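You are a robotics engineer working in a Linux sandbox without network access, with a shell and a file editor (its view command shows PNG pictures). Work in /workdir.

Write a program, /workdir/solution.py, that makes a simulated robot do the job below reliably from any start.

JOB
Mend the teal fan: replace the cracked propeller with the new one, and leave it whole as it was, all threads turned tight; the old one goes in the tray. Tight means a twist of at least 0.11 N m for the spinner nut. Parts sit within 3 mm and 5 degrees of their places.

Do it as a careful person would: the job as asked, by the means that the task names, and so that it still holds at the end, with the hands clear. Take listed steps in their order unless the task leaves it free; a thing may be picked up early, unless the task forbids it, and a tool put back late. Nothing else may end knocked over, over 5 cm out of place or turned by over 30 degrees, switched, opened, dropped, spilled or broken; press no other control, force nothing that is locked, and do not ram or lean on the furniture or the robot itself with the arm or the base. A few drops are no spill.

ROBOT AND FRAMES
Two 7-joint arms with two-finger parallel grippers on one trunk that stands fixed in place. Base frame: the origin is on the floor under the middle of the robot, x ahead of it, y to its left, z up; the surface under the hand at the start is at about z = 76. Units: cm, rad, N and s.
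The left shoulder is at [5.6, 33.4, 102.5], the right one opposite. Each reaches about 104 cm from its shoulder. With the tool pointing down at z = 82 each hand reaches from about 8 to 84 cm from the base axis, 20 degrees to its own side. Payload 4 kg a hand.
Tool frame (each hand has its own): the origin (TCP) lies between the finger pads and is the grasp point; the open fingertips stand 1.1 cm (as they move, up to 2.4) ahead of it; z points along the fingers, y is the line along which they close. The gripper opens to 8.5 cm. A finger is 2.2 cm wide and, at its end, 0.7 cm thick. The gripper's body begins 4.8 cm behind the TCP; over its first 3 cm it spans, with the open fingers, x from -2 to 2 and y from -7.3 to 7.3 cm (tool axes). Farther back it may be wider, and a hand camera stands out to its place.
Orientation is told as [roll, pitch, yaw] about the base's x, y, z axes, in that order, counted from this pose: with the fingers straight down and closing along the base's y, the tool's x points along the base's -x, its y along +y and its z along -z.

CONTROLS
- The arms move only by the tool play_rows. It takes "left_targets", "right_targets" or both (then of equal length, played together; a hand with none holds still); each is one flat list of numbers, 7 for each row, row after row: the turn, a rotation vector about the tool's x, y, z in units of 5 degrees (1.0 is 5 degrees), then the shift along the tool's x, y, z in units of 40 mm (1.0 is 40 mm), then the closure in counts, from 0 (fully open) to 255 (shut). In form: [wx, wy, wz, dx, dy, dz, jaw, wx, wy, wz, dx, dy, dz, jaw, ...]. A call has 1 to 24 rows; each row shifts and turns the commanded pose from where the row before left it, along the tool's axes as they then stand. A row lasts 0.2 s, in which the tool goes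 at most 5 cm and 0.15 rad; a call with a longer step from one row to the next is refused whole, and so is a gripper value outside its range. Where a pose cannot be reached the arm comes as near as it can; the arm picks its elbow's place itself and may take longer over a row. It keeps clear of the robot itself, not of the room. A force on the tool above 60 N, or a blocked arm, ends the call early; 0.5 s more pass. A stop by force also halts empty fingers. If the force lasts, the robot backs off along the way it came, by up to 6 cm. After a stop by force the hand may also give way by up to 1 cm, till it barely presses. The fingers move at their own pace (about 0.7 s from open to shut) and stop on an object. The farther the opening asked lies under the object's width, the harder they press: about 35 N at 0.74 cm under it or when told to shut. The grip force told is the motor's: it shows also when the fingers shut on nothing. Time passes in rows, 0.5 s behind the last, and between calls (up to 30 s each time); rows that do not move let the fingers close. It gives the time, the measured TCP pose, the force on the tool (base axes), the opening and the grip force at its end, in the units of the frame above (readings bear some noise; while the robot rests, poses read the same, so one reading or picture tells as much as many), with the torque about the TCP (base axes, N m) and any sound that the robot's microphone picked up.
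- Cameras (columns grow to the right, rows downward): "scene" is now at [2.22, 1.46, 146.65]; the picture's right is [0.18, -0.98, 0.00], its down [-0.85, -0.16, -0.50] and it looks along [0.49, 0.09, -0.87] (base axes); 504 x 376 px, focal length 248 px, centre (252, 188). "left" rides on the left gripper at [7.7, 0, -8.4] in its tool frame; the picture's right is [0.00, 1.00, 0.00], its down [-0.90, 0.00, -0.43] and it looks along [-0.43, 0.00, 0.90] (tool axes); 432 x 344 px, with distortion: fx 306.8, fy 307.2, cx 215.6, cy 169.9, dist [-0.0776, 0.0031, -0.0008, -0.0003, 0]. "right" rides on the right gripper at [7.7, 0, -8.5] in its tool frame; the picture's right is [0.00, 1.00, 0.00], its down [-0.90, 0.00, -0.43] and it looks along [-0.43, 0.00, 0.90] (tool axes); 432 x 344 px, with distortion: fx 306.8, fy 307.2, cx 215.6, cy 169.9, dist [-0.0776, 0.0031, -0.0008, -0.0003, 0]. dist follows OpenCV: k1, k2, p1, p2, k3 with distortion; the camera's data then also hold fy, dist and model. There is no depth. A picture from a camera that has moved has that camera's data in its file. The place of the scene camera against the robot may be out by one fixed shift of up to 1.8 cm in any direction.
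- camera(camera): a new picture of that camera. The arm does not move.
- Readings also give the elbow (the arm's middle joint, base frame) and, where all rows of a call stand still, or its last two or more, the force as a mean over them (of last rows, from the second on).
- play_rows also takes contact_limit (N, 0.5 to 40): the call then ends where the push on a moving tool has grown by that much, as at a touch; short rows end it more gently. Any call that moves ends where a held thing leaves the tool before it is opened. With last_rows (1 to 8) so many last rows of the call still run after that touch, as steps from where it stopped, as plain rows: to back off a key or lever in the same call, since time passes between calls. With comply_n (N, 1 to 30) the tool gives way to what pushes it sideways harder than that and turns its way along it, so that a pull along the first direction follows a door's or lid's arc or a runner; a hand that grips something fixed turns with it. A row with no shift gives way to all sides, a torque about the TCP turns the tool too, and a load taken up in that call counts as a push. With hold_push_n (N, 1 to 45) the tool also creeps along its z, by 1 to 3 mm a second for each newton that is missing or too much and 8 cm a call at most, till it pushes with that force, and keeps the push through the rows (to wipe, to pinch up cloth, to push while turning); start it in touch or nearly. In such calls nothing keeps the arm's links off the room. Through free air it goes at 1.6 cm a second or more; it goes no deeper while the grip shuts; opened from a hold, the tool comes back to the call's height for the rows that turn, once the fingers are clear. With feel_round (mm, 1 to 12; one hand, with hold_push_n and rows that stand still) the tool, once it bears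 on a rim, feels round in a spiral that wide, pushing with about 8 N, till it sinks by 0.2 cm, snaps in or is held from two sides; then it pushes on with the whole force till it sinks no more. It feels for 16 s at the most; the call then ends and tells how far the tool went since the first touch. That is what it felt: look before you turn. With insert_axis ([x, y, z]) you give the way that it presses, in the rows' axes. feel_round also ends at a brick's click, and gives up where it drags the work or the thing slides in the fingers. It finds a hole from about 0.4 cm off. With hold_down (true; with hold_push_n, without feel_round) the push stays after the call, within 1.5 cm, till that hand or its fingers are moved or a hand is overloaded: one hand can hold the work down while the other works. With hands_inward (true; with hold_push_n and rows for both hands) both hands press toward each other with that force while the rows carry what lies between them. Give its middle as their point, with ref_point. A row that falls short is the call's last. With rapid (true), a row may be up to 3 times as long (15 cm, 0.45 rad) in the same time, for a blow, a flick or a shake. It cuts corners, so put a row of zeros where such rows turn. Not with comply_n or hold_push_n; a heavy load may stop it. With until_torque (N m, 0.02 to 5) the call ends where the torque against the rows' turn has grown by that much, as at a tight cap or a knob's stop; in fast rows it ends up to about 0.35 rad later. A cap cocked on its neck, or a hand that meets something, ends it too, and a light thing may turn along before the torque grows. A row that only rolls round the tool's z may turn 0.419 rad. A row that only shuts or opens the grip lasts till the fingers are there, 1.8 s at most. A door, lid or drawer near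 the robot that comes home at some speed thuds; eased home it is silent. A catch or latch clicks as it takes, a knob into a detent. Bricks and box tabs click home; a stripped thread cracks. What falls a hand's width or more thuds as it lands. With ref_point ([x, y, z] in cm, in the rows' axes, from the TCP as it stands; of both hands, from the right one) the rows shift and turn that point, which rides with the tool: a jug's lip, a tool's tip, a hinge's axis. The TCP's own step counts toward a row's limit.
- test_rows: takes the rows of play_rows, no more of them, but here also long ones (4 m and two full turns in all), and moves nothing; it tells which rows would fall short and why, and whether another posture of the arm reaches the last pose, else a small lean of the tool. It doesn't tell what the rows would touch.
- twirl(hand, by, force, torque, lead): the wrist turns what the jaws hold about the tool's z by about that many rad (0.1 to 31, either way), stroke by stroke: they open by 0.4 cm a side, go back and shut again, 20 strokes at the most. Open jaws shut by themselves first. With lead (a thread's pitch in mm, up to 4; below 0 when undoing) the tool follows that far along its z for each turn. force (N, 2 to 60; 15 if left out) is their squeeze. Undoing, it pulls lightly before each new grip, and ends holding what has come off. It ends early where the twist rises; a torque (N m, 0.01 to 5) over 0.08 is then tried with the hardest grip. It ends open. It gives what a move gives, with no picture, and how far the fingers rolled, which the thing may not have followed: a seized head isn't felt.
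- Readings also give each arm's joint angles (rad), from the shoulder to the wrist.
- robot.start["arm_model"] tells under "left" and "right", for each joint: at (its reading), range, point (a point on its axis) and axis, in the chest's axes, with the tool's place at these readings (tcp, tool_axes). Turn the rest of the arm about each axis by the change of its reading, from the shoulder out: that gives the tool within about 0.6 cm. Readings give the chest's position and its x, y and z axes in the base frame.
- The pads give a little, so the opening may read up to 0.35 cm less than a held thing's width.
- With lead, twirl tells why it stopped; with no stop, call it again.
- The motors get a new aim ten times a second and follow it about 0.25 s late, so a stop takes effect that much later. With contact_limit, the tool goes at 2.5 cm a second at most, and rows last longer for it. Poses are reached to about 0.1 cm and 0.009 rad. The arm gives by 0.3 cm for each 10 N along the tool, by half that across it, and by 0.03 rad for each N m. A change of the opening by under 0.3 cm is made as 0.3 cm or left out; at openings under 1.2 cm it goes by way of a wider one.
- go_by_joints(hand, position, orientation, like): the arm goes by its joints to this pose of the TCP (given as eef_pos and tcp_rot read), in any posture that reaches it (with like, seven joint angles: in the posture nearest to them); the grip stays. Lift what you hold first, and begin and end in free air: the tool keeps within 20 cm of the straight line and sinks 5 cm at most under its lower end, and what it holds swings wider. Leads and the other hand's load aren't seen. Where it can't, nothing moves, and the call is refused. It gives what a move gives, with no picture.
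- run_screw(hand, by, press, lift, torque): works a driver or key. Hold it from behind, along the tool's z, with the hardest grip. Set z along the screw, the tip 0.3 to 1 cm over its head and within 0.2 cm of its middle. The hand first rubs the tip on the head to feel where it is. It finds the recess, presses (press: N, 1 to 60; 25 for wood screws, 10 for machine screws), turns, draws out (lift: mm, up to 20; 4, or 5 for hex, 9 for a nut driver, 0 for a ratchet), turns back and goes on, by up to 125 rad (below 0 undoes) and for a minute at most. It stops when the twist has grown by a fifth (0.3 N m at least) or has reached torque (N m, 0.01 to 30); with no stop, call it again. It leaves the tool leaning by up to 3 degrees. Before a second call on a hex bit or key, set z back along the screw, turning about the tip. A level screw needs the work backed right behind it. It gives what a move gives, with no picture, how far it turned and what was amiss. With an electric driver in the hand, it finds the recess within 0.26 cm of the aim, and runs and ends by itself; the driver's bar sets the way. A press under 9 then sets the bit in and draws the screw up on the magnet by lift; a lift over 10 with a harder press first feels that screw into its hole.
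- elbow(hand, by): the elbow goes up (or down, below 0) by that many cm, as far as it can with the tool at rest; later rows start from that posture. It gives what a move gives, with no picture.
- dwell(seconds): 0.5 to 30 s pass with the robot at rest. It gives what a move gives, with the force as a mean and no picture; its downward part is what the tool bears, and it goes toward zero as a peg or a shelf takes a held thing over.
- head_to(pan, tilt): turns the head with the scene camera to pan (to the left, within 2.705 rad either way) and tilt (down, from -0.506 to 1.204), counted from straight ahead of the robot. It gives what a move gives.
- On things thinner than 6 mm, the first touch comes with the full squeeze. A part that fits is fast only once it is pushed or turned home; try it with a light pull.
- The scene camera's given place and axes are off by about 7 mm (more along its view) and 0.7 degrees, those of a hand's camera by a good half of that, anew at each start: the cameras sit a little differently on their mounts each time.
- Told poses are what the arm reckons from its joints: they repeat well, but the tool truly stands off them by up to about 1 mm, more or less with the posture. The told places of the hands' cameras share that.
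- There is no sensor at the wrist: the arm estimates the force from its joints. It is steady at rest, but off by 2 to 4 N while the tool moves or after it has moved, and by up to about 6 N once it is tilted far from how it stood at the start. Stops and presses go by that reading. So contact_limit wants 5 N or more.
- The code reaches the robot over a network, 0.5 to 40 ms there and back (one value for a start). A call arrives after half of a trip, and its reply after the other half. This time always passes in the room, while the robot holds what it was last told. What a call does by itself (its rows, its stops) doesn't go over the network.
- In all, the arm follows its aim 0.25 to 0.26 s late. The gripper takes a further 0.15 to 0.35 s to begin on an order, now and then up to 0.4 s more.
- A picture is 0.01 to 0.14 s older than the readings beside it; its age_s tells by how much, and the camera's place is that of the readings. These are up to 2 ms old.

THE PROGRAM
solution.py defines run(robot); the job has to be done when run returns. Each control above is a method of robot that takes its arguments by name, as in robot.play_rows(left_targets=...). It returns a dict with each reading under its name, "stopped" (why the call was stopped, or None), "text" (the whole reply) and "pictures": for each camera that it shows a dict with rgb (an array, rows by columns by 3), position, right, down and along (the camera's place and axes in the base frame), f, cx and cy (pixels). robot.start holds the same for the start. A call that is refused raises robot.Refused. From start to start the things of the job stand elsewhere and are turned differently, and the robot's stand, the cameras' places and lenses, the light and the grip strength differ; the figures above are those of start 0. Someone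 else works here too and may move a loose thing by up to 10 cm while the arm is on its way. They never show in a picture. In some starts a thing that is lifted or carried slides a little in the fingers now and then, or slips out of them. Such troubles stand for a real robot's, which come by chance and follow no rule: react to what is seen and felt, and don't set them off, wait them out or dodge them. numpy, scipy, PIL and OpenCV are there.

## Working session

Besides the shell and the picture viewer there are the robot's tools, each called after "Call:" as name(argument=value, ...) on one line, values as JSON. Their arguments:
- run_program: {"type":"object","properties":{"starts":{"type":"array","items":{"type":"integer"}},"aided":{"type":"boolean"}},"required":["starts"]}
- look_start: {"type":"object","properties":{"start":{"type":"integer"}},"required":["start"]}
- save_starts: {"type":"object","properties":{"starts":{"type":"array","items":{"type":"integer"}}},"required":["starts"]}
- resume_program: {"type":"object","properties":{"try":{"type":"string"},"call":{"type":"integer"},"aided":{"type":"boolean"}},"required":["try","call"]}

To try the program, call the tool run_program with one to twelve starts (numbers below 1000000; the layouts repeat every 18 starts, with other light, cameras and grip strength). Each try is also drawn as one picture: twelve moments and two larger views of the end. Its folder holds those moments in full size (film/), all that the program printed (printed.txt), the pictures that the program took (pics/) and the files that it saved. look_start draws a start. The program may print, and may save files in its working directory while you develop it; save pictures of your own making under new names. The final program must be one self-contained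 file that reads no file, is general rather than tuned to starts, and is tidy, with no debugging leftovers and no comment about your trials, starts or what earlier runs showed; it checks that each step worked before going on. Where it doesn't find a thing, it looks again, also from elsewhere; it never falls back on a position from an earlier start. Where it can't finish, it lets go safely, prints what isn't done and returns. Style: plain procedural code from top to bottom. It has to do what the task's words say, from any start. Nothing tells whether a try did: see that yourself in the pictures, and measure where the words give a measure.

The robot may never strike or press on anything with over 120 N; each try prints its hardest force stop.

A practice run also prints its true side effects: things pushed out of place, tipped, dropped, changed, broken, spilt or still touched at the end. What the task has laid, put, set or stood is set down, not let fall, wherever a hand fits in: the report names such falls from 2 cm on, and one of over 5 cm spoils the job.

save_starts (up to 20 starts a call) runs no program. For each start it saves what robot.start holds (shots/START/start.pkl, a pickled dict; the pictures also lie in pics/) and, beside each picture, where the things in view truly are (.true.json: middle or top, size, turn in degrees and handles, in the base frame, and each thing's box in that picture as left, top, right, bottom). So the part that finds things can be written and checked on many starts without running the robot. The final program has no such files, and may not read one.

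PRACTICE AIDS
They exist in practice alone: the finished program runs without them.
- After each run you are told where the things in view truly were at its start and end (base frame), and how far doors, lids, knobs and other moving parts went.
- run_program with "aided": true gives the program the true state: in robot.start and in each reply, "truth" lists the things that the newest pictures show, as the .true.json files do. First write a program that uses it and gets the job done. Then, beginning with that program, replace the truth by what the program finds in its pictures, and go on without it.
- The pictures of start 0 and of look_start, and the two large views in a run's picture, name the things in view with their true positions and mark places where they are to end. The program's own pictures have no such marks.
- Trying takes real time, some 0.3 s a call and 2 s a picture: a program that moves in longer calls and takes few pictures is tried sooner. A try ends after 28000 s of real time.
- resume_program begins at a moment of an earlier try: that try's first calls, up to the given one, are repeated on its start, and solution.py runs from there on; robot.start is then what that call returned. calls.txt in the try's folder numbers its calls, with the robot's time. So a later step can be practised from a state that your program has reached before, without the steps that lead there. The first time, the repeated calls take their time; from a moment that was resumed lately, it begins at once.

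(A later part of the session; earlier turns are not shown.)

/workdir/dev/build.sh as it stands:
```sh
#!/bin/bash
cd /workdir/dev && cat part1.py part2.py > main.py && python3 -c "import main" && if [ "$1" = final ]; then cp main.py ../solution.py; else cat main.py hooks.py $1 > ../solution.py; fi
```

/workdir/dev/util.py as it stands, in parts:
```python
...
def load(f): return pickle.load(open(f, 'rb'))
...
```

```bash
cd /workdir && cat dev/part2.py | tail -n +521; cat dev/hooks.py; cat build.sh; cat dev/p1.py | head -30
```

```text
    """Draw the held part straight up off its post or shaft; if it is fast, put it back and let go."""
    rise, bearing = TABLE + KINDS[part['kind']]['meets'] + 1.0 - held_pose(hand)[2], job['reading'][hand + '_wrist_force'][2]
    start = job['aim'][hand]
    if feel(hand, rise, 25, 0.15) or job['reading'][hand + '_wrist_force'][2] < bearing - 9:
        feel(hand, start[2] - job['aim'][hand][2], 25)
        let_go(hand, 'fan')
        raise Setback(f"the {part['name']} doesn't come off")


def lower_onto(part, goal):
    """Thread the held part onto its post or shaft, trying round about if it comes to rest on the tip."""
    kind = KINDS[part['kind']]
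    fall = kind['meets'] - kind['rests']
    for shift in SEARCH:
        over = tool_for('right', goal + [*shift, fall + 0.6, 0, 0, 0], part['yaw'])
        move('right', over, 1.0)
        for force in (6, 12):
            feel('right', goal[2] - 0.9 - held_pose('right')[2], force)
            if held_pose('right')[2] < goal[2] + min(0.6, fall / 2):
                return
        move('right', raised(job['aim']['right'], over[2] - job['aim']['right'][2]), 0.4)
        if look_in_hand('right')[1] > 0.25:
            break
    raise Setback(f"the {part['name']} doesn't go on")


def find_post(view, place):
    """The exact place of the post that stands in an eyelet of the dome."""
    eyelet = scan([view], EYELET, upright(place, FAN_Z, 0), 0.8, 0.05, 1.0)
    eyelet, score = fit([view], EYELET, eyelet, [0.03, 0.03, 0, 0, 0, 0], (1.0, 0.7))
    if score < 0.55:
        raise Setback("the post isn't where it was")
    post = scan([view], POST, facing(view, upright(eyelet, TABLE + KINDS['clip']['meets'], 0)), 0.24, 0.03, 0.7)
    return fit([view], POST, post, [0.02, 0.02, 0, 0, 0, 0], (0.7,))[0][:2]


def fit_on_fan(part):
    """Fetch a part and lower it onto its place on the fan."""
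    measure_fan('right')
    pick_up('right', part)
    travel('right', tool_for('right', raised(place_on_fan(part, 'meets'), 2.0), part['yaw']))
    view, slid = look_in_hand('right')
    if slid > (1.0 if part['kind'] == 'dome' else 0.15):
        raise Setback(f"the {part['name']} has slid in the fingers")
    goal = place_on_fan(part, 'rests')
    if part['kind'] == 'clip':
        goal[:2] = find_post(view, goal)
    elif support([view], CAGE_RIM, job['fan'])[0] < 0.24:
        raise Setback("the fan isn't where it was")
    lower_onto(part, goal)
    part['pose'], part['on'], job['held']['right'] = goal, 'fan', None


def sits_right(part, views):
    """Tell whether a part sits at its place and proper height on the fan."""
    home = place_on_fan(part)
    if part['kind'] == 'dome':
        pose, score = fit(views, DOME_RING, home, [0.1, 0.1, 0.3, 0.02, 0.02, 0])
        error = abs(pose[2] - home[2]) + POST_CIRCLE * np.hypot(*pose[3:5])
    else:
        pose, score = fit(views, KINDS[part['kind']]['outline'][:32], home, [0.1, 0.1, 0.3, 0, 0, 0])
        error = np.linalg.norm((pose - home)[:3])
    part['pose'] = np.r_[pose[:3], home[3:]]
    return score > 0.8 * KINDS[part['kind']]['plain'] and error < 0.45


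# ---------------------------------------------------------------- the steps of the job

def get_bearings():
    for hand in ('left', 'right'):
        move(hand, raised(job['aim'][hand], max(OVER_FAN + 6 - job['aim'][hand][2], 0)))
    job['fan'] = sight_fan()
    job['tray'] = sight('tray', 'red', TRAY, TABLE + 3, np.pi / 2)
    rough = sight('new propeller', 'blue', BLADES, TABLE + 1.2, THIRD)
    job['new']['pose'] = upright(rough, TABLE, rough[5])
    stand_aside('right')
    calibrate('left')
    stand_aside('left')
    calibrate('right')
    find('right', job['new'])
    survey_table()
    for part in job['parts']:
        if part['on'] == 'fan':
            part['pose'] = place_on_fan(part)
    for clip in job['clips']:
        clip['yaw'] = nearest(job['fan'][5] + clip['turn'], -2.2, np.pi)
    job['dome']['yaw'] = job['fan'][5] - np.pi
    job['dome']['parking'] = free_place(job['dome'])


def take_off(part):
    """Pull a clip or the dome off the fan and set it on the table."""
    if part['on'] == 'fan':
        reach_on_fan('right', part)
        grip('right', part)
        lift_off('right', part)
        park('right')
    if part['on'] == 'lost':
        find('right', part)


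def unscrew(nut):
    if nut['on'] == 'fan':
        measure_fan('right')
        reach_on_fan('right', nut)
        if not any('come off' in twirl(nut, -7.4, 0.5)[1] for _ in range(8)):
            raise Setback("the spinner nut doesn't come off its thread")
        note_hold('right', nut, upright(nut['pose'], job['aim']['right'][2] - KINDS['nut']['grip'], 0))
        lift_off('right', nut)
        park('right')
    if nut['on'] == 'lost':
        find('right', nut)


def scrap(old):
    """Take the cracked propeller off the shaft and lay it in the tray."""
    stand_aside('right')
    find_tray('red or yellow' if old['on'] == 'tray' else 'red')
    if old['on'] == 'fan':
        measure_fan('left')
        reach_on_fan('left', old)
        job['new']['turn'] = old['pose'][5] - job['fan'][5]
        grip('left', old)
        lift_off('left', old)
    elif old['on'] != 'tray':
        pick_up('left', old)
    if old['on'] == 'hand':
        set_down('left', job['tray'], TABLE + 0.4, 'tray')
    find_tray('red or yellow')
    if old['on'] != 'tray' or apart(old['pose'], job['tray']) > 2.5:
        old['on'] = 'lost'
        raise Setback("the cracked propeller doesn't lie in the tray")
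    stand_aside('left')


def put_on(part):
    """Set the new propeller or the dome on the fan."""
    if part['on'] != 'fan':
        fit_on_fan(part)
        open_and_rise('right')
    before = job['fan']
    views = measure_fan('right')
    off_posts = part['kind'] == 'dome' and apart(before, job['fan']) + POST_CIRCLE * abs(before[5] - job['fan'][5]) > 0.8
    if off_posts or not sits_right(part, views):
        take_off(part)
        raise Setback(f"the {part['name']} didn't sit right")


def screw_on(nut):
    if nut['on'] != 'fan':
        fit_on_fan(nut)
    else:
        reach_on_fan('right', nut)
    for _ in range(10):
        rolled, why = twirl(nut, 7.4, TIGHT)
        if 'torque' in why and rolled < 0.5:
            break
    else:
        raise Setback("the spinner nut doesn't get tight")
    open_and_rise('right')
    if not sits_right(nut, measure_fan('right')):
        unscrew(nut)
        raise Setback("the spinner nut didn't sit right")


def click_on(clip):
    if clip['on'] != 'fan':
        job['heard'] = ''
        fit_on_fan(clip)
    elif 'snap' not in job['heard']:
        reach_on_fan('right', clip)
        set_jaw('right', 0)
    for push in (20, 24, 29):
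        if 'snap' not in job['heard']:
            feel('right', -2.9, push)
    open_and_rise('right')
    if 'snap' not in job['heard']:
        raise Setback(f"the {clip['name']} doesn't click home")


def inspect():
    views = measure_fan('right')
    for part in (job['dome'], *job['clips']):
        if not sits_right(part, views):
            raise Setback(f"the {part['name']} doesn't sit right")


def recover():
    """After a setback: draw the hands straight up, and set down what they hold."""
    for hand in ('right', 'left'):
        part = job['held'][hand]
        if part and apart(held_pose(hand), job['fan']) < 15 and held_pose(hand)[2] < OVER_FAN - 8.5:
            lift_off(hand, part)
        if part and hand == 'left':
            set_down(hand, job['tray'], TABLE + 0.4, 'tray')
        elif part:
            park(hand)
        elif job['aim'][hand][2] < OVER_FAN - 3:
            open_and_rise(hand)


def persist(step, *parts):
    """Do a step, with new attempts after setbacks.  Tells whether it got done."""
    for attempt in range(10):
        try:
            if attempt:
                recover()
            step(*parts)
            return True
        except (Setback, job['robot'].Refused) as trouble:
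            print(f'Setback: {trouble}')
    return False


def withdraw():
    for hand in ('right', 'left'):
        stand_aside(hand)


def run(robot):
    def part(name, kind, colour, on='fan', circle=0.0, turn=0.0, yaw=MID_YAW['right']):
        return dict(name=name, kind=kind, colour=colour, on=on, circle=circle, turn=turn, yaw=yaw, pose=None)

    clips = [part(f'{which} clip', 'clip', 'grey', circle=POST_CIRCLE, turn=turn)
             for which, turn in (('far', 0.0), ('right', -THIRD), ('left', THIRD))]
    dome, nut = part('dome', 'dome', 'teal'), part('spinner nut', 'nut', 'pale')
    old = part('cracked propeller', 'hub', 'yellow', yaw=MID_YAW['left'])
    new = part('new propeller', 'hub', 'blue', on='lost')
    job.update(robot=robot, reading=robot.start, heard='', parts=[*clips, dome, nut, old, new], clips=clips, dome=dome,
               new=new, fan=upright((45, 0), FAN_Z, 0), held={'left': None, 'right': None},
               jaw={'left': 0.0, 'right': 0.0}, mount={name: np.zeros(6) for name in ('scene', 'left', 'right')})
    job['aim'] = {hand: measured(hand) for hand in ('left', 'right')}

    steps = [('find the fan, the new propeller and the tray', get_bearings)]
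    steps += [(f"pull off the {clip['name']}", take_off, clip) for clip in clips]
    steps += [('lift off the dome', take_off, dome), ('unscrew the spinner nut', unscrew, nut),
              ('lay the cracked propeller in the tray', scrap, old), ('fit the new propeller', put_on, new),
              ('tighten the spinner nut', screw_on, nut), ('put the dome back', put_on, dome)]
    steps += [(f"click on the {clip['name']}", click_on, clip) for clip in clips]
    steps += [('check the closed fan', inspect)]
    while steps and persist(*steps[0][1:]):
        steps.pop(0)
    if steps:
        persist(recover)
    persist(withdraw)
    print('Not done: ' + '; '.join(step[0] for step in steps) if steps else 'The fan is mended.')


# ======== development hooks
import pickle as _pk, sys as _sys, time as _time
np.set_printoptions(precision=2, suppress=True, linewidth=220)
_dev = dict(n=0, truth=None, calls=0, last='')
_NAMES = {'clip': 'push-on clip', 'nut': 'spinner nut', 'dome': 'wire dome'}
def _t(): return f"[{job['reading']['t']:.0f}s #{_dev['calls']}]"
def _true(part, near):
    name = _NAMES.get(part['kind'], part['name'])
    L = [t for t in _dev['truth'] or [] if t['name'] == name and 'centre' in t]
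    if not L: return None
    t = min(L, key=lambda t: apart(t['centre'], near)); c = np.array(t['centre'][:2]); a = np.radians(t['yaw'])
    if part['kind'] == 'dome': a += np.pi / 2; c = c - 0.97 * heading(a)
    if part['kind'] == 'hub': c = c - level_turn(a) @ [0.97, 0.05]
    return np.array([*c, t['foot_top_z'][0], t['tilt'], 0, a])
def _err(part, pose):
    t = _true(part, pose)
    if t is None: return f'pose {pose[:3]} (no truth)'
    yaw = np.degrees(nearest(pose[5] - t[5], 0, THIRD)) if part['kind'] in ('dome', 'hub') else 0
    return f'pose {pose[:3]} err {(pose - t)[:3]} yawerr {yaw:.1f} tilt {t[3]:.0f}'
def _fan():
    L = [t for t in _dev['truth'] or [] if t['name'] == 'teal fan']
    if not L: return f"fan {job['fan']}"
    a = np.radians(L[0]['yaw'] + 90); c = np.array(L[0]['centre'][:2]) - 0.97 * heading(a)
    return f"fan {job['fan'][:2]} {np.degrees(job['fan'][5]):.2f} err {job['fan'][:2] - c} {np.degrees(job['fan'][5] - a):.1f} tilt {L[0]['tilt']}"
_order = order
def order(control, **k):
    r = _order(control, **k); _dev['calls'] += 1
    if r.get('truth'): _dev['truth'] = r['truth']
    keys = ('t:', 'left_', 'right_', 'chest', 'head pan', 'right joints', 'left joints', 'stops so')
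    extra = [l[:170] for l in r['text'].split('\n') if l and not l.startswith(keys)] if control != 'camera' else []
    if extra:
        h = k.get('hand') or ('left' if 'left_targets' in k else 'right')
        txt = ' | '.join(extra).replace('the force on the tool changed by as much as was asked; the commanded pose now lies on the row\'s line, as far along as the tool got', 'touch')
        print('   ', _t(), control, h, r.get(h + '_eef_pos'), r.get(h + '_tcp_rot'), 'w', r.get(h + '_width'), 'F', r.get(h + '_wrist_force'), txt, 'STOP=' + str(r['stopped'])[:40] if control == 'twirl' else '')
    return r
_look = look
def look(camera):
    v = _look(camera); _dev['n'] += 1
    f = _sys._getframe(1); tag = f.f_code.co_name
    if tag in ('hover', 'glance', 'glances'): tag = f.f_back.f_code.co_name
    if tag.startswith('<'): tag = 'measure_fan'
    _dev['last'] = f"{_dev['n']:03d}_{camera}_{tag}"
    _pk.dump({'pic': v['picture'], 'mount': job['mount'][camera], 'fingers': v.get('fingers'), 'r': {k: x for k, x in job['reading'].items() if k not in ('pictures', 'truth', 'arm_model')}, 'truth': _dev['truth'], 'fan': job['fan'], 'call': _dev['calls']}, open(_dev['last'] + '.pkl', 'wb'))
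    return v
_fit = fit
def fit(*a, **k):
    p, s = _fit(*a, **k); _dev['score'] = round(float(s), 2); return p, s
def _wrap(name, after):
    f = globals()[name]
    def g(*a, **k):
        try: out = f(*a, **k)
        except Setback:
            print('   ', _t(), name, 'RAISED', _dev['last'], 'score', _dev.get('score')); raise
        print('   ', _t(), name, after(out, *a)); return out
    globals()[name] = g
_wrap('pin_down', lambda o, v, p, g: f"{p['name']} {_dev['last']} score {_dev['score']} " + ('NONE ' + _err(p, g) if o is None else _err(p, o)))
_wrap('look_in_hand', lambda o, h: f"{_dev['last']} score {_dev['score']} slid {o[1]:.2f} in hand {job['held'][h]['place_in_hand']} " + _err(job['held'][h], held_pose(h)))
_wrap('calibrate', lambda o, h: f"{h} {job['mount'][h][:3]} {np.degrees(job['mount'][h][3:])} score {_dev['score']} " + _fan())
_wrap('measure_fan', lambda o, h: f"{h} {_dev['last']} score {_dev['score']} " + _fan())
_wrap('free_place', lambda o, p: f"{p['name']} {o}")
_wrap('find_tray', lambda o, c: f"{job['tray']} true {[t['centre'] for t in _dev['truth'] or [] if t['name'] == 'tray' and 'centre' in t]}")
_wrap('lower_onto', lambda o, p, g: f"{p['name']} off {(held_pose('right') - g)[:3]}")
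_wrap('find_post', lambda o, v, p: f"{o} from model {o - p[:2]} score {_dev['score']}")
_wrap('sits_right', lambda o, p, v: f"{o} {p['name']} score {_dev['score']} off {(p['pose'] - place_on_fan(p))[:3]} " + _err(p, p['pose']))
_persist = persist
def persist(step, *parts):
    print(_t(), 'STEP', step.__name__, [p['name'] for p in parts])
    _pk.dump({k: v for k, v in job.items() if k not in ('robot', 'reading')}, open(f"job_{_dev['calls']}.state", 'wb'))
    return _persist(step, *parts)
import re
s=open('part1.py').read()
def rep(s,a,b):
    assert s.count(a)==1,(s.count(a),a); return s.replace(a,b)
s=rep(s,"CLIPS_ON =","""POST = np.vstack([circle(0.19, 0, 12), line((0, 0.28, -0.25), (0, 0.28, -1), 5),
                  line((0, -0.28, -0.25), (0, -0.28, -1), 5)])
CLIPS_ON =""")
s=rep(s,"meets=17.5, rests=16.48","meets=17.6, rests=16.48")
s=rep(s,"FAN_Z =","SEARCH = [(0, 0)] + [radius * heading(k * np.pi / 3 + turn) for radius, turn in ((0.15, 0), (0.28, 0.5)) for k in range(6)]\nFAN_Z =")
s=rep(s,"""    least, most = np.array(COLOURS[colour]).T
    shows = np.all((hsv >= least) & (hsv <= most), -1).astype(np.float32)
""","""    shows = np.zeros(hsv.shape[:2], np.float32)
    for name in colour.split(' or '):
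        least, most = np.array(COLOURS[name]).T
        shows[np.all((hsv >= least) & (hsv <= most), -1)] = 1
""")
open('part1.py','w').write(s)

s=open('part2.py').read()
def fn(s,name,new):
    m=re.search(r'^def %s\(.*?(?=^\S)'%name,s[:]+'\nX',re.S|re.M)
    a=s.index('def %s('%name); b=re.search(r'\n\n\n',s[a:]); b=a+b.start()+1 if b else len(s)
    return s[:a]+new.strip('\n')+'\n'+s[b:]
s=fn(s,'order','''
def order(control, **arguments):
    reply = getattr(job['robot'], control)(**arguments)
    if 'right_eef_pos' in reply:
        job['reading'] = reply
    job['heard'] += ' '.join(row for row in reply['text'].splitlines() if row.startswith('heard'))
    return replycat: build.sh: No such file or directory
```

```bash
cd /workdir && ls; ls dev; cat dev/build.sh; ls -d runs/* tries/* 2>/dev/null | tail -30; cat dev/util.py; cat dev/x1.py
```

```text
dev
pics
runs
shots
solution.py
start0
v
build.sh
e1.py
e10.py
e11.py
e12.py
e13.py
e2.py
e3.py
e4.py
e5.py
e6.py
e7.py
e8.py
e9.py
fix0.npy
fix0b.npy
g1.py
g2.py
g3.py
g4.py
g5.py
g6.py
hooks.py
lib0.py
lib1.py
m0.npy
main.py
mont.py
p1.py
part1.py
part1_v1.py
part2.py
part2_v1.py
rect.py
t1.py
t2.py
t3.py
t4.py
t5.py
t6.py
t7.py
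t8.py
util.py
vis0.py
x1.py
zoom.py
#!/bin/bash
cd /workdir/dev && cat part1.py part2.py > main.py && python3 -c "import main" && if [ "$1" = final ]; then cp main.py ../solution.py; else cat main.py hooks.py $1 > ../solution.py; fi
runs/010_start0
runs/011_start0
runs/012_start0
runs/013_start1
runs/013_start13
runs/013_start17
runs/013_start4
runs/013_start7
runs/013_start9
runs/014_start0
runs/015_start0
runs/016_start0
runs/017_start0
runs/017_start10
runs/017_start15
runs/017_start5
runs/018_start5
runs/019_start5
runs/020_start1
runs/020_start11
runs/020_start12
runs/020_start13
runs/020_start14
runs/020_start2
runs/020_start3
runs/020_start4
runs/020_start6
runs/020_start7
runs/020_start8
runs/020_start9
import pickle, json, time, glob, sys
from main import *
import main
def load(f): return pickle.load(open(f, 'rb'))
def axis(truth, names=('teal fan', 'wire dome')):
    f = [t for n in names for t in truth if t['name'] == n][0]; a = np.radians(f['yaw'] + 90)
    return np.array(f['centre'][:2]) - 0.97 * heading(a), a
def hubof(truth, name):
    f = [t for t in truth if t['name'] == name][0]; a = np.radians(f['yaw'])
    return np.array(f['centre'][:2]) - level_turn(a) @ [0.97, 0.05], a
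def draw(view, outline, pose, k=3, box=None):
    im = cv2.resize(view['picture']['rgb'].astype(np.uint8)[..., ::-1].copy(), None, fx=k, fy=k, interpolation=cv2.INTER_CUBIC)
    P = outline[:, :3] @ Rotation.from_euler('zyx', pose[:2:-1]).as_matrix().T + pose[:3]
    uv = project(view, P)[0]
    for u in uv: cv2.circle(im, (int(((u[0] + .5) * k - .5) * 16), int(((u[1] + .5) * k - .5) * 16)), 18, (0, 0, 255), -1, cv2.LINE_AA, 4)
    if box:
        c = ((uv.mean(0) + .5) * k).astype(int); im = cv2.copyMakeBorder(im, box, box, box, box, 0)[c[1]:c[1] + 2 * box, c[0]:c[0] + 2 * box]
    return im
np.set_printoptions(precision=2, suppress=True, linewidth=200)

def run(robot):
    job.update(robot=robot, reading=robot.start, held={'left':None,'right':None}, jaw={'left':0.,'right':255.})
    def rows(dz, n=1, jaw=255):
        r = order('play_rows', right_targets=[0,0,0,0,0,-dz/4/n,jaw]*n+[0,0,0,0,0,0,jaw]*3)
        print(r['t'], r['right_eef_pos'], r['right_tcp_rot'], r['right_wrist_force'], r['right_moment'], r['right_width'])
        return r
    rows(0)
    rows(2.1,8)
    rows(0,3,130)

    rows(0,6,255)
    for i in range(16):
        r=rows(0.1 if i<10 else 0.3)
        if 'pop' in r['text']: break
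    r=order('camera',camera='right')
    print([ (t['name'],t.get('centre'),t.get('tilt')) for t in r['truth']])
```

```bash
cd /workdir && python3 - <<'E'
import pickle,numpy as np
np.set_printoptions(precision=2,suppress=True,linewidth=200)
s=pickle.load(open('shots/0/start.pkl','rb'))
print(s.keys())
import pprint; pprint.pprint(s['arm_model'],width=200)
for i in range(18):
    s=pickle.load(open(f'shots/{i}/start.pkl','rb'))
    print(i,'L',np.array(s['left_eef_pos']),np.array(s['left_joint angles']),np.array(s['left_elbow']))
    print(i,'R',np.array(s['right_eef_pos']),np.array(s['right_joint angles']),np.array(s['right_elbow']))
E
ls runs/020_start7 | head -30; head -c 1500 runs/020_start7/calls.txt
```

```text
dict_keys(['stopped', 'text', 't', 'left_eef_pos', 'left_tcp_rot', 'left_wrist_force', 'left_moment', 'left_width', 'left_finger_force', 'left_joint angles', 'left_elbow', 'right_eef_pos', 'right_tcp_rot', 'right_wrist_force', 'right_moment', 'right_width', 'right_finger_force', 'right_joint angles', 'right_elbow', 'chest position', 'chest axes', 'head pan, tilt', 'pictures', 'arm_model'])
{'left': {'at': [-0.78016, 0.57125, -1.54479, 1.35996, 0.57997, 1.73311, 2.48744],
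          'axis': [[0.0, 0.0, -1.0], [-0.7034, 0.7107, 0.0], [0.3843, 0.3803, 0.8413], [0.5795, 0.61, -0.5405], [0.7832, -0.6002, 0.1623], [0.6082, 0.7937, 0.0003], [0.0006, -0.0002, -1.0]],
          'point': [[6.0, 33.0, -12.84], [5.62, 33.38, 0.0], [13.26, 41.84, 17.7], [20.97, 49.45, 35.74], [36.93, 36.55, 39.47], [45.21, 30.18, 41.19], [45.21, 30.16, 24.44]],
          'range': [[-3.05433, 3.05433], [-2.19911, 2.19911], [-3.05433, 3.05433], [0.03491, 2.53073], [-3.05433, 3.05433], [-2.04204, 2.04204], [-3.05433, 3.05433]],
          'slides': [False, False, False, False, False, False, False],
          'tcp': [45.22, 30.16, 10.24],
          'tool_axes': [[-1.0, -0.0002, -0.0006], [-0.0002, 1.0, -0.0002], [0.0006, -0.0002, -1.0]]},
 'right': {'at': [0.27402, 0.13299, -0.39671, 1.39975, 0.05166, 1.61879, 2.47453],
           'axis': [[0.0, 0.0, 1.0], [-0.2706, 0.9627, 0.0], [-0.1277, -0.0359, -0.9912], [-0.6182, 0.7843, 0.0513], [-0.786, -0.6164, -0.0481], [-0.6171, 0.7869, -0.0003], [-0.0003, 0.0002, 1.0]],
           'point': [[6.0, -33.0, -12.84], [6.15, -33.52, 0.0], [9.0, -33.38, 20.85], [11.3, -32.12, 41.74], [27.29, -18.77, 42.77], [35.6, -12.23, 43.28], [35.59, -12.22, 26.53]],
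           'range': [[-3.05433, 3.05433], [-2.19911, 2.19911], [-3.05433, 3.05433], [0.03491, 2.53073], [-3.05433, 3.05433], [-2.04204, 2.04204], [-3.05433, 3.05433]],
           'slides': [False, False, False, False, False, False, False],
           'tcp': [35.6, -12.22, 12.33],
           'tool_axes': [[-1.0, 0.0021, -0.0003], [0.0021, 1.0, -0.0002], [0.0003, -0.0002, -1.0]]}}
0 L [ 45.21  30.15 112.72] [-0.78  0.57 -1.54  1.36  0.58  1.73  2.49] [ 20.97  49.41 138.22]
0 R [ 35.6  -12.23 114.81] [ 0.27  0.13 -0.4   1.4   0.05  1.62  2.48] [ 11.32 -32.09 144.21]
1 L [ 45.96  -1.18 114.9 ] [ 0.59  0.57 -0.29  0.77  0.16  1.82  2.35] [ 25.1   21.01 138.01]
1 R [ 41.45 -43.97 116.1 ] [ 0.65  0.24  1.26  1.37 -0.23  1.7  -2.56] [ 14.91 -27.51 143.2 ]
2 L [ 36.78   8.02 115.63] [ 0.43  0.22 -0.33  1.27  0.07  1.66  2.4 ] [ 14.3   29.81 143.59]
2 R [ 47.51 -37.1  111.21] [ 0.66  0.37  1.14  1.39 -0.33  1.59 -2.7 ] [ 18.79 -24.11 141.59]
3 L [ 45.27   7.93 108.5 ] [ 0.35  0.39 -0.35  1.26  0.13  1.51  2.47] [ 21.22  28.1  141.41]
3 R [ 44.31 -31.51 111.54] [-0.86  0.57 -1.58  1.43  0.58  1.7   2.5 ] [ 19.61 -50.6  138.21]
4 L [ 40.53  21.62 112.6 ] [-0.65  0.44 -1.5   1.45  0.44  1.65  2.34] [ 19.21  44.6  140.7 ]
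4 R [ 43.95 -13.36 113.98] [ 0.14  0.31 -0.49  1.22  0.15  1.64  2.53] [ 18.6  -31.81 142.6 ]
5 L [ 44.9    9.89 111.73] [ 0.27  0.37 -0.41  1.21  0.14  1.59  2.48] [ 20.41  29.6  141.91]
5 R [ 38.38 -25.37 114.77] [-0.9   0.37 -1.59  1.46  0.36  1.68  2.48] [ 14.09 -45.11 142.01]
6 L [ 45.62   5.28 115.78] [ 0.47  0.44 -0.27  0.94  0.12  1.77  2.45] [ 22.2   25.39 140.61]
6 R [ 41.62 -34.89 114.22] [ 2.   -0.52  1.39  1.47  0.52  1.75  2.61] [ 15.31 -51.09 139.29]
7 L [ 45.18  -8.63 108.54] [ 0.89  0.66  0.18  0.79 -0.11  1.7   2.39] [ 22.91  13.18 135.6 ]
7 R [ 30.57 -34.27 120.88] [-1.12 -0.2  -0.77  1.44 -0.14  1.84 -2.83] [  1.5  -25.5  143.71]
8 L [ 39.74  23.11 117.33] [-0.08  0.12 -0.42  1.34  0.05  1.7   2.81] [ 10.49  34.   144.3 ]
8 R [ 34.3 -15.4 121.3] [ 0.45  0.07 -0.12  1.25  0.01  1.82  2.58] [  8.9  -32.21 144.4 ]
9 L [ 44.17  12.63 113.01] [ 0.11  0.34 -0.57  1.24  0.18  1.62  2.49] [ 19.62  32.08 142.3 ]
9 R [ 34.54 -30.33 117.78] [ 1.92 -0.52  1.05  1.52  0.47  1.87  2.35] [ 13.9  -52.   139.19]
10 L [ 45.89   3.15 117.4 ] [ 0.64  0.48 -0.01  0.81  0.    1.84  2.5 ] [ 22.01  21.89 139.8 ]
10 R [ 47.8  -41.67 111.16] [ 0.53  0.39  1.14  1.36 -0.36  1.61 -2.58] [ 20.91 -25.4  141.11]
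11 L [ 44.7   10.79 112.32] [ 0.28  0.34 -0.36  1.22  0.12  1.6   2.52] [ 19.61  29.72 142.2 ]
11 R [ 39.27 -23.84 115.42] [-0.74  0.27 -1.32  1.41  0.26  1.67  2.59] [ 12.99 -40.8  143.2 ]
12 L [ 45.83   4.11 117.4 ] [ 0.57  0.47 -0.12  0.84  0.05  1.84  2.48] [ 22.31  23.2  139.99]
12 R [ 38.22 -38.65 117.85] [-0.01  0.03  0.18  1.4  -0.01  1.71 -2.96] [  7.5  -33.59 144.51]
13 L [ 45.35   7.86 108.5 ] [ 0.35  0.4  -0.35  1.26  0.13  1.51  2.46] [ 21.32  27.99 141.39]
13 R [ 38.03 -25.73 117.7 ] [ 2.08 -0.34  1.39  1.43  0.35  1.77  2.51] [ 13.5  -44.42 142.29]
14 L [ 42.89  16.61 112.58] [ 0.07  0.25 -0.46  1.35  0.11  1.57  2.62] [ 15.98  32.89 143.41]
14 R [ 40.89 -20.93 113.35] [-0.54  0.3  -1.19  1.41  0.28  1.61  2.51] [ 15.81 -39.9  142.79]
15 L [ 35.98  10.96 115.12] [ 0.62  0.14 -0.01  1.37  0.    1.63  2.51] [ 11.09  30.   144.09]
15 R [ 40.8  -21.18 115.65] [-0.45  0.24 -1.02  1.34  0.21  1.67  2.6 ] [ 14.39 -37.9  143.42]
16 L [ 36.65   8.52 113.62] [ 0.55  0.19 -0.15  1.36  0.03  1.59  2.44] [ 13.1   29.31 143.79]
16 R [ 32.28 -19.36 119.27] [ 0.46 -0.03 -0.01  1.42  0.    1.75  2.67] [  5.09 -34.1  144.49]
17 L [ 34.29  15.47 120.47] [ 0.48  0.07 -0.07  1.28  0.01  1.79  2.59] [  8.6   32.29 144.51]
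17 R [ 34.96 -13.94 118.68] [ 0.54  0.09 -0.05  1.32  0.    1.74  2.56] [  9.4  -31.6  144.39]
001_scene_sight_fan.pkl
002_scene_sight.pkl
003_scene_sight.pkl
004_left_calibrate.pkl
005_left_calibrate.pkl
006_left_calibrate.pkl
007_left_calibrate.pkl
008_left_calibrate.pkl
009_left_calibrate.pkl
010_right_calibrate.pkl
011_right_calibrate.pkl
012_right_calibrate.pkl
013_right_calibrate.pkl
014_right_calibrate.pkl
015_right_calibrate.pkl
016_right_find.pkl
017_right_survey_table.pkl
018_right_survey_table.pkl
019_right_reach_for.pkl
020_right_look_in_hand.pkl
021_right_set_down.pkl
022_right_reach_for.pkl
023_right_look_in_hand.pkl
024_right_set_down.pkl
025_right_reach_for.pkl
026_right_look_in_hand.pkl
027_right_set_down.pkl
028_right_reach_for.pkl
029_right_look_in_hand.pkl
030_right_set_down.pkl
1 1.2 s play_rows
2 2.3 s play_rows
3 2.3 s camera
4 2.9 s camera
5 3.0 s camera
6 8.4 s play_rows
7 11.9 s play_rows
8 14.0 s play_rows
9 14.1 s camera
10 17.4 s play_rows
11 17.4 s camera
12 19.9 s play_rows
13 20.0 s camera
14 22.5 s play_rows
15 22.5 s camera
16 24.8 s play_rows
17 24.8 s camera
18 27.8 s play_rows
19 27.8 s camera
20 36.1 s play_rows
21 39.6 s play_rows
22 39.6 s camera
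23 42.7 s play_rows
24 42.7 s camera
25 45.2 s play_rows
26 45.2 s camera
27 47.8 s play_rows
28 47.8 s camera
29 50.1 s play_rows
30 50.1 s camera
31 53.0 s play_rows
32 53.0 s camera
33 59.5 s play_rows
34 59.5 s camera
35 62.7 s play_rows
36 62.7 s camera
37 65.3 s play_rows
38 65.3 s camera
39 66.6 s play_rows
40 70.5 s play_rows
41 71.8 s play_rows
42 71.9 s camera
43 73.1 s play_rows
44 75.8 s play_rows
45 77.1 s play_rows
46 77.2 s camera
47 81.4 s play_rows
48 82.7 s play_rows
49 85.1 s play_rows
50 88.0 s play_rows
51 90.1 s play_rows
52 93.5 s play_rows
53 94.9 s play_rows
54 96.6 s play_rows
55 96.6 s camera
56 97.4 s play_rows
57 99.5 s play_rows
58 102.3 s play_rows
59 103.6 s play_rows
60 103.6 s camera
61 104.8 s play_rows
62 107.5 s play_rows
63 109.4 s play_rows
64 109.4 s camera
65 113.7 s play_rows
66 115.0 s play_rows
67 118.3 s play_rows
68 121.2 s play_rows
69 123.3 s play_rows
70 127.0 s play_rows
71 128.4 s play_rows
72 130.1 s play_rows
73 130.1 s camera
74 130.9 s play_rows
75 133.1 s play_rows
76 136.8 s play_rows
77 138.1 s play_rows
78 138.1 s camera
79 139.3 
```

```bash
cd /workdir && cat > dev/t9.py <<'E'
import pickle,glob,sys,numpy as np
np.set_printoptions(precision=2,suppress=True,linewidth=200)
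S={'left': np.array([5.6, 33.4, 102.5]), 'right': np.array([5.6, -33.4, 102.5])}
def swivel(r,h):
    w=np.array(r[h+'_eef_pos'])+[0,0,31]-S[h]; e=np.array(r[h+'_elbow'])-S[h]
    u=w/np.linalg.norm(w); up=np.array([0,0,1.])-u*u[2]; up/=np.linalg.norm(up); side=np.cross(up,u)*(1 if h=='left' else -1)
    return np.degrees(np.arctan2(e@side,e@up))
if __name__=='__main__':
  for d in sys.argv[2:]:
    h=sys.argv[1]; print(d)
    for f in sorted(glob.glob(d+'/*.pkl')):
        if h not in f or not any(t in f for t in ('reach_for','set_down','calibrate','survey')): continue
        r=pickle.load(open(f,'rb'))['r']
        print(' ',f.split('/')[-1][:3],np.round(r[h+'_eef_pos']),np.array(r[h+'_joint angles']),'sw %.0f'%swivel(r,h))
E
python3 dev/t9.py right runs/020_start7 runs/020_start3 | head -80
```

```text
runs/020_start7
  010 [ 34. -21. 110.] [-0.85 -0.02 -1.2   1.69 -0.02  1.46  2.3 ] sw -3
  011 [ 34. -21. 103.] [-0.73  0.1  -1.19  1.87  0.09  1.23  1.16] sw 7
  012 [ 34. -22. 110.] [-0.69  0.01 -1.06  1.68  0.01  1.46  0.27] sw -0
  013 [ 34. -21. 103.] [-0.57  0.07 -1.    1.88  0.07  1.23 -0.81] sw 5
  014 [ 34. -22. 110.] [-0.56 -0.01 -0.93  1.69 -0.    1.46 -1.52] sw -1
  015 [ 36. -28. 108.] [-0.61  0.01 -0.79  1.74  0.01  1.39 -0.13] sw 0
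  017 [ 42. -45. 111.] [-0.91  0.22 -0.74  1.48  0.15  1.5   1.75] sw 12
  018 [ 42. -71. 111.] [-1.1   0.59 -0.61  0.95  0.33  1.68  2.18] sw 24
  019 [ 46. -23. 100.] [-0.13  0.35 -0.53  1.65  0.19  1.19 -0.54] sw 13
  021 [ 56. -41.  84.] [-0.38  0.72 -0.36  1.58  0.3   0.9  -0.18] sw 15
  022 [ 26. -32. 100.] [-0.64 -0.22 -0.54  2.19 -0.12  1.15  1.1 ] sw -12
  024 [ 65. -40.  84.] [-0.35  0.91 -0.46  1.22  0.4   1.11  0.81] sw 22
  025 [ 28. -10. 100.] [-0.04  0.2  -0.98  1.91  0.18  1.13  0.99] sw 13
  027 [ 24. -59.  84.] [-1.18  0.4  -0.28  2.2   0.21  0.56  2.74] sw 7
  028 [ 34. -21. 103.] [-1.46 -0.29 -1.51  1.89 -0.3   1.28 -0.05] sw -26
  030 [ 35. -77.  87.] [-1.45  0.84 -0.83  1.45  0.65  1.15  0.41] sw 35
  033 [ 34. -21. 100.] [-1.58 -0.24 -1.69  1.96 -0.26  1.17  0.72] sw -21
  034 [ 60. -47.  84.] [-2.91 -1.07 -1.96  1.32 -0.98  1.37  1.67] sw -58
runs/020_start3
  010 [ 40. -16. 110.] [-0.43  0.41 -1.34  1.49  0.41  1.55  1.74] sw 33
  011 [ 40. -16. 103.] [-0.28  0.34 -1.01  1.67  0.3   1.29  0.86] sw 22
  012 [ 40. -16. 110.] [-0.15  0.23 -0.78  1.49  0.16  1.48  0.01] sw 14
  013 [ 40. -16. 103.] [-0.02  0.25 -0.61  1.68  0.15  1.27 -0.98] sw 11
  014 [ 40. -16. 110.] [ 0.08  0.19 -0.47  1.5   0.09  1.48 -1.72] sw 8
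  015 [ 42. -22. 108.] [-0.19  0.21 -0.61  1.56  0.12  1.42 -0.39] sw 10
  017 [ 42. -40. 111.] [-0.68  0.16 -0.59  1.52  0.09  1.48  1.66] sw 7
  018 [ 42. -66. 110.] [-0.99  0.46 -0.44  1.12  0.19  1.6   2.17] sw 14
  019 [ 52. -14. 100.] [ 0.17  0.52 -0.35  1.36  0.17  1.29 -0.39] sw 12
  021 [ 58. -39.  84.] [-0.26  0.74 -0.23  1.5   0.2   0.92  0.1 ] sw 10
  022 [ 35. -28. 100.] [-0.33  0.05 -0.52  1.99  0.03  1.11  0.97] sw 2
  024 [ 52. -45.  84.] [-0.47  0.67 -0.34  1.69  0.28  0.83  1.19] sw 13
  025 [ 32.  -6. 100.] [ 0.18  0.31 -0.82  1.76  0.25  1.17  1.16] sw 17
  027 [ 66. -41.  84.] [-0.39  0.96 -0.58  1.15  0.51  1.16  2.04] sw 28
  028 [ 40. -16. 103.] [ 0.19  0.22 -0.34  1.69  0.08  1.25 -0.42] sw 6
  030 [ 37. -72.  87.] [-0.84  0.63  0.1   1.57 -0.07  0.96  1.1 ] sw -3
  033 [ 40. -16. 100.] [ 0.09  0.26 -0.47  1.76  0.13  1.16  0.14] sw 9
  034 [ 49. -55.  84.] [-0.94  0.79 -0.77  1.64  0.64  0.98  0.69] sw 32
  044 [ 36. -46.  90.] [-1.28  0.52 -1.19  2.08  0.6   0.95  0.5 ] sw 32
  051 [ 49. -55.  84.] [-0.75  0.7  -0.43  1.66  0.37  0.87  0.9 ] sw 17
  058 [ 37. -72.  92.] [-0.74  0.56  0.26  1.51 -0.15  1.09  1.18] sw -8
  065 [ 58. -39.  83.] [-0.16  0.73 -0.07  1.51  0.06  0.89  0.21] sw 4
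  070 [ 52. -45.  83.] [-0.28  0.64 -0.05  1.7   0.04  0.79  1.39] sw 2
  075 [ 66. -41.  83.] [-0.31  0.93 -0.39  1.15  0.35  1.12  2.14] sw 20
```

```bash
cd /workdir && cat > solution.py <<'E'
import numpy as np
np.set_printoptions(precision=2,suppress=True,linewidth=200)
S={'left': np.array([5.6, 33.4, 102.5]), 'right': np.array([5.6, -33.4, 102.5])}
def swivel(r,h):
    w=np.array(r[h+'_eef_pos'])+[0,0,31]-S[h]; e=np.array(r[h+'_elbow'])-S[h]
    u=w/np.linalg.norm(w); up=np.array([0,0,1.])-u*u[2]; up/=np.linalg.norm(up); side=np.cross(up,u)*(1 if h=='left' else -1)
    return np.degrees(np.arctan2(e@side,e@up))
def show(r,h,tag):
    keys = ('t:', 'left_', 'right_', 'chest', 'head pan', 'right joints', 'left joints', 'stops so')
    print(tag,h,r['t'],r[h+'_eef_pos'],r[h+'_tcp_rot'],r[h+'_joint angles'],'sw %.0f'%swivel(r,h),r[h+'_wrist_force'],[l[:200] for l in r['text'].split('\n') if l and not l.startswith(keys)] if tag!='start' else '')
def run(robot):
    for h,s in (('right',-1),('left',1)):
        show(robot.start,h,'start')
        try:
            r=robot.go_by_joints(hand=h,position=[44,s*45,112],orientation=[0,0,s*np.pi/2],like=[-1.2,0.6,-1.55,1.4,0.58,1.7,1.3]); show(r,h,'go')
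            r=robot.elbow(hand=h,by=-4); show(r,h,'elbow-4')
            r=robot.elbow(hand=h,by=8); show(r,h,'elbow+8')
            r=robot.go_by_joints(hand=h,position=[44,s*45,112],orientation=[0,0,s*np.pi/2],like=[-1.2,0.6,-1.55,1.4,0.58,1.7,1.3]); show(r,h,'go')
            r=robot.play_rows(**{h+'_targets':[0]*7*10}); show(r,h,'still')
            r=robot.play_rows(**{h+'_targets':[0,0,0,0,0,0.25,0]*6+[0,0,0,0,0,-0.25,0]*6+[0]*14}); show(r,h,'downup')
        except robot.Refused as e: print('refused',e)
E
```

```text
(no output)
```

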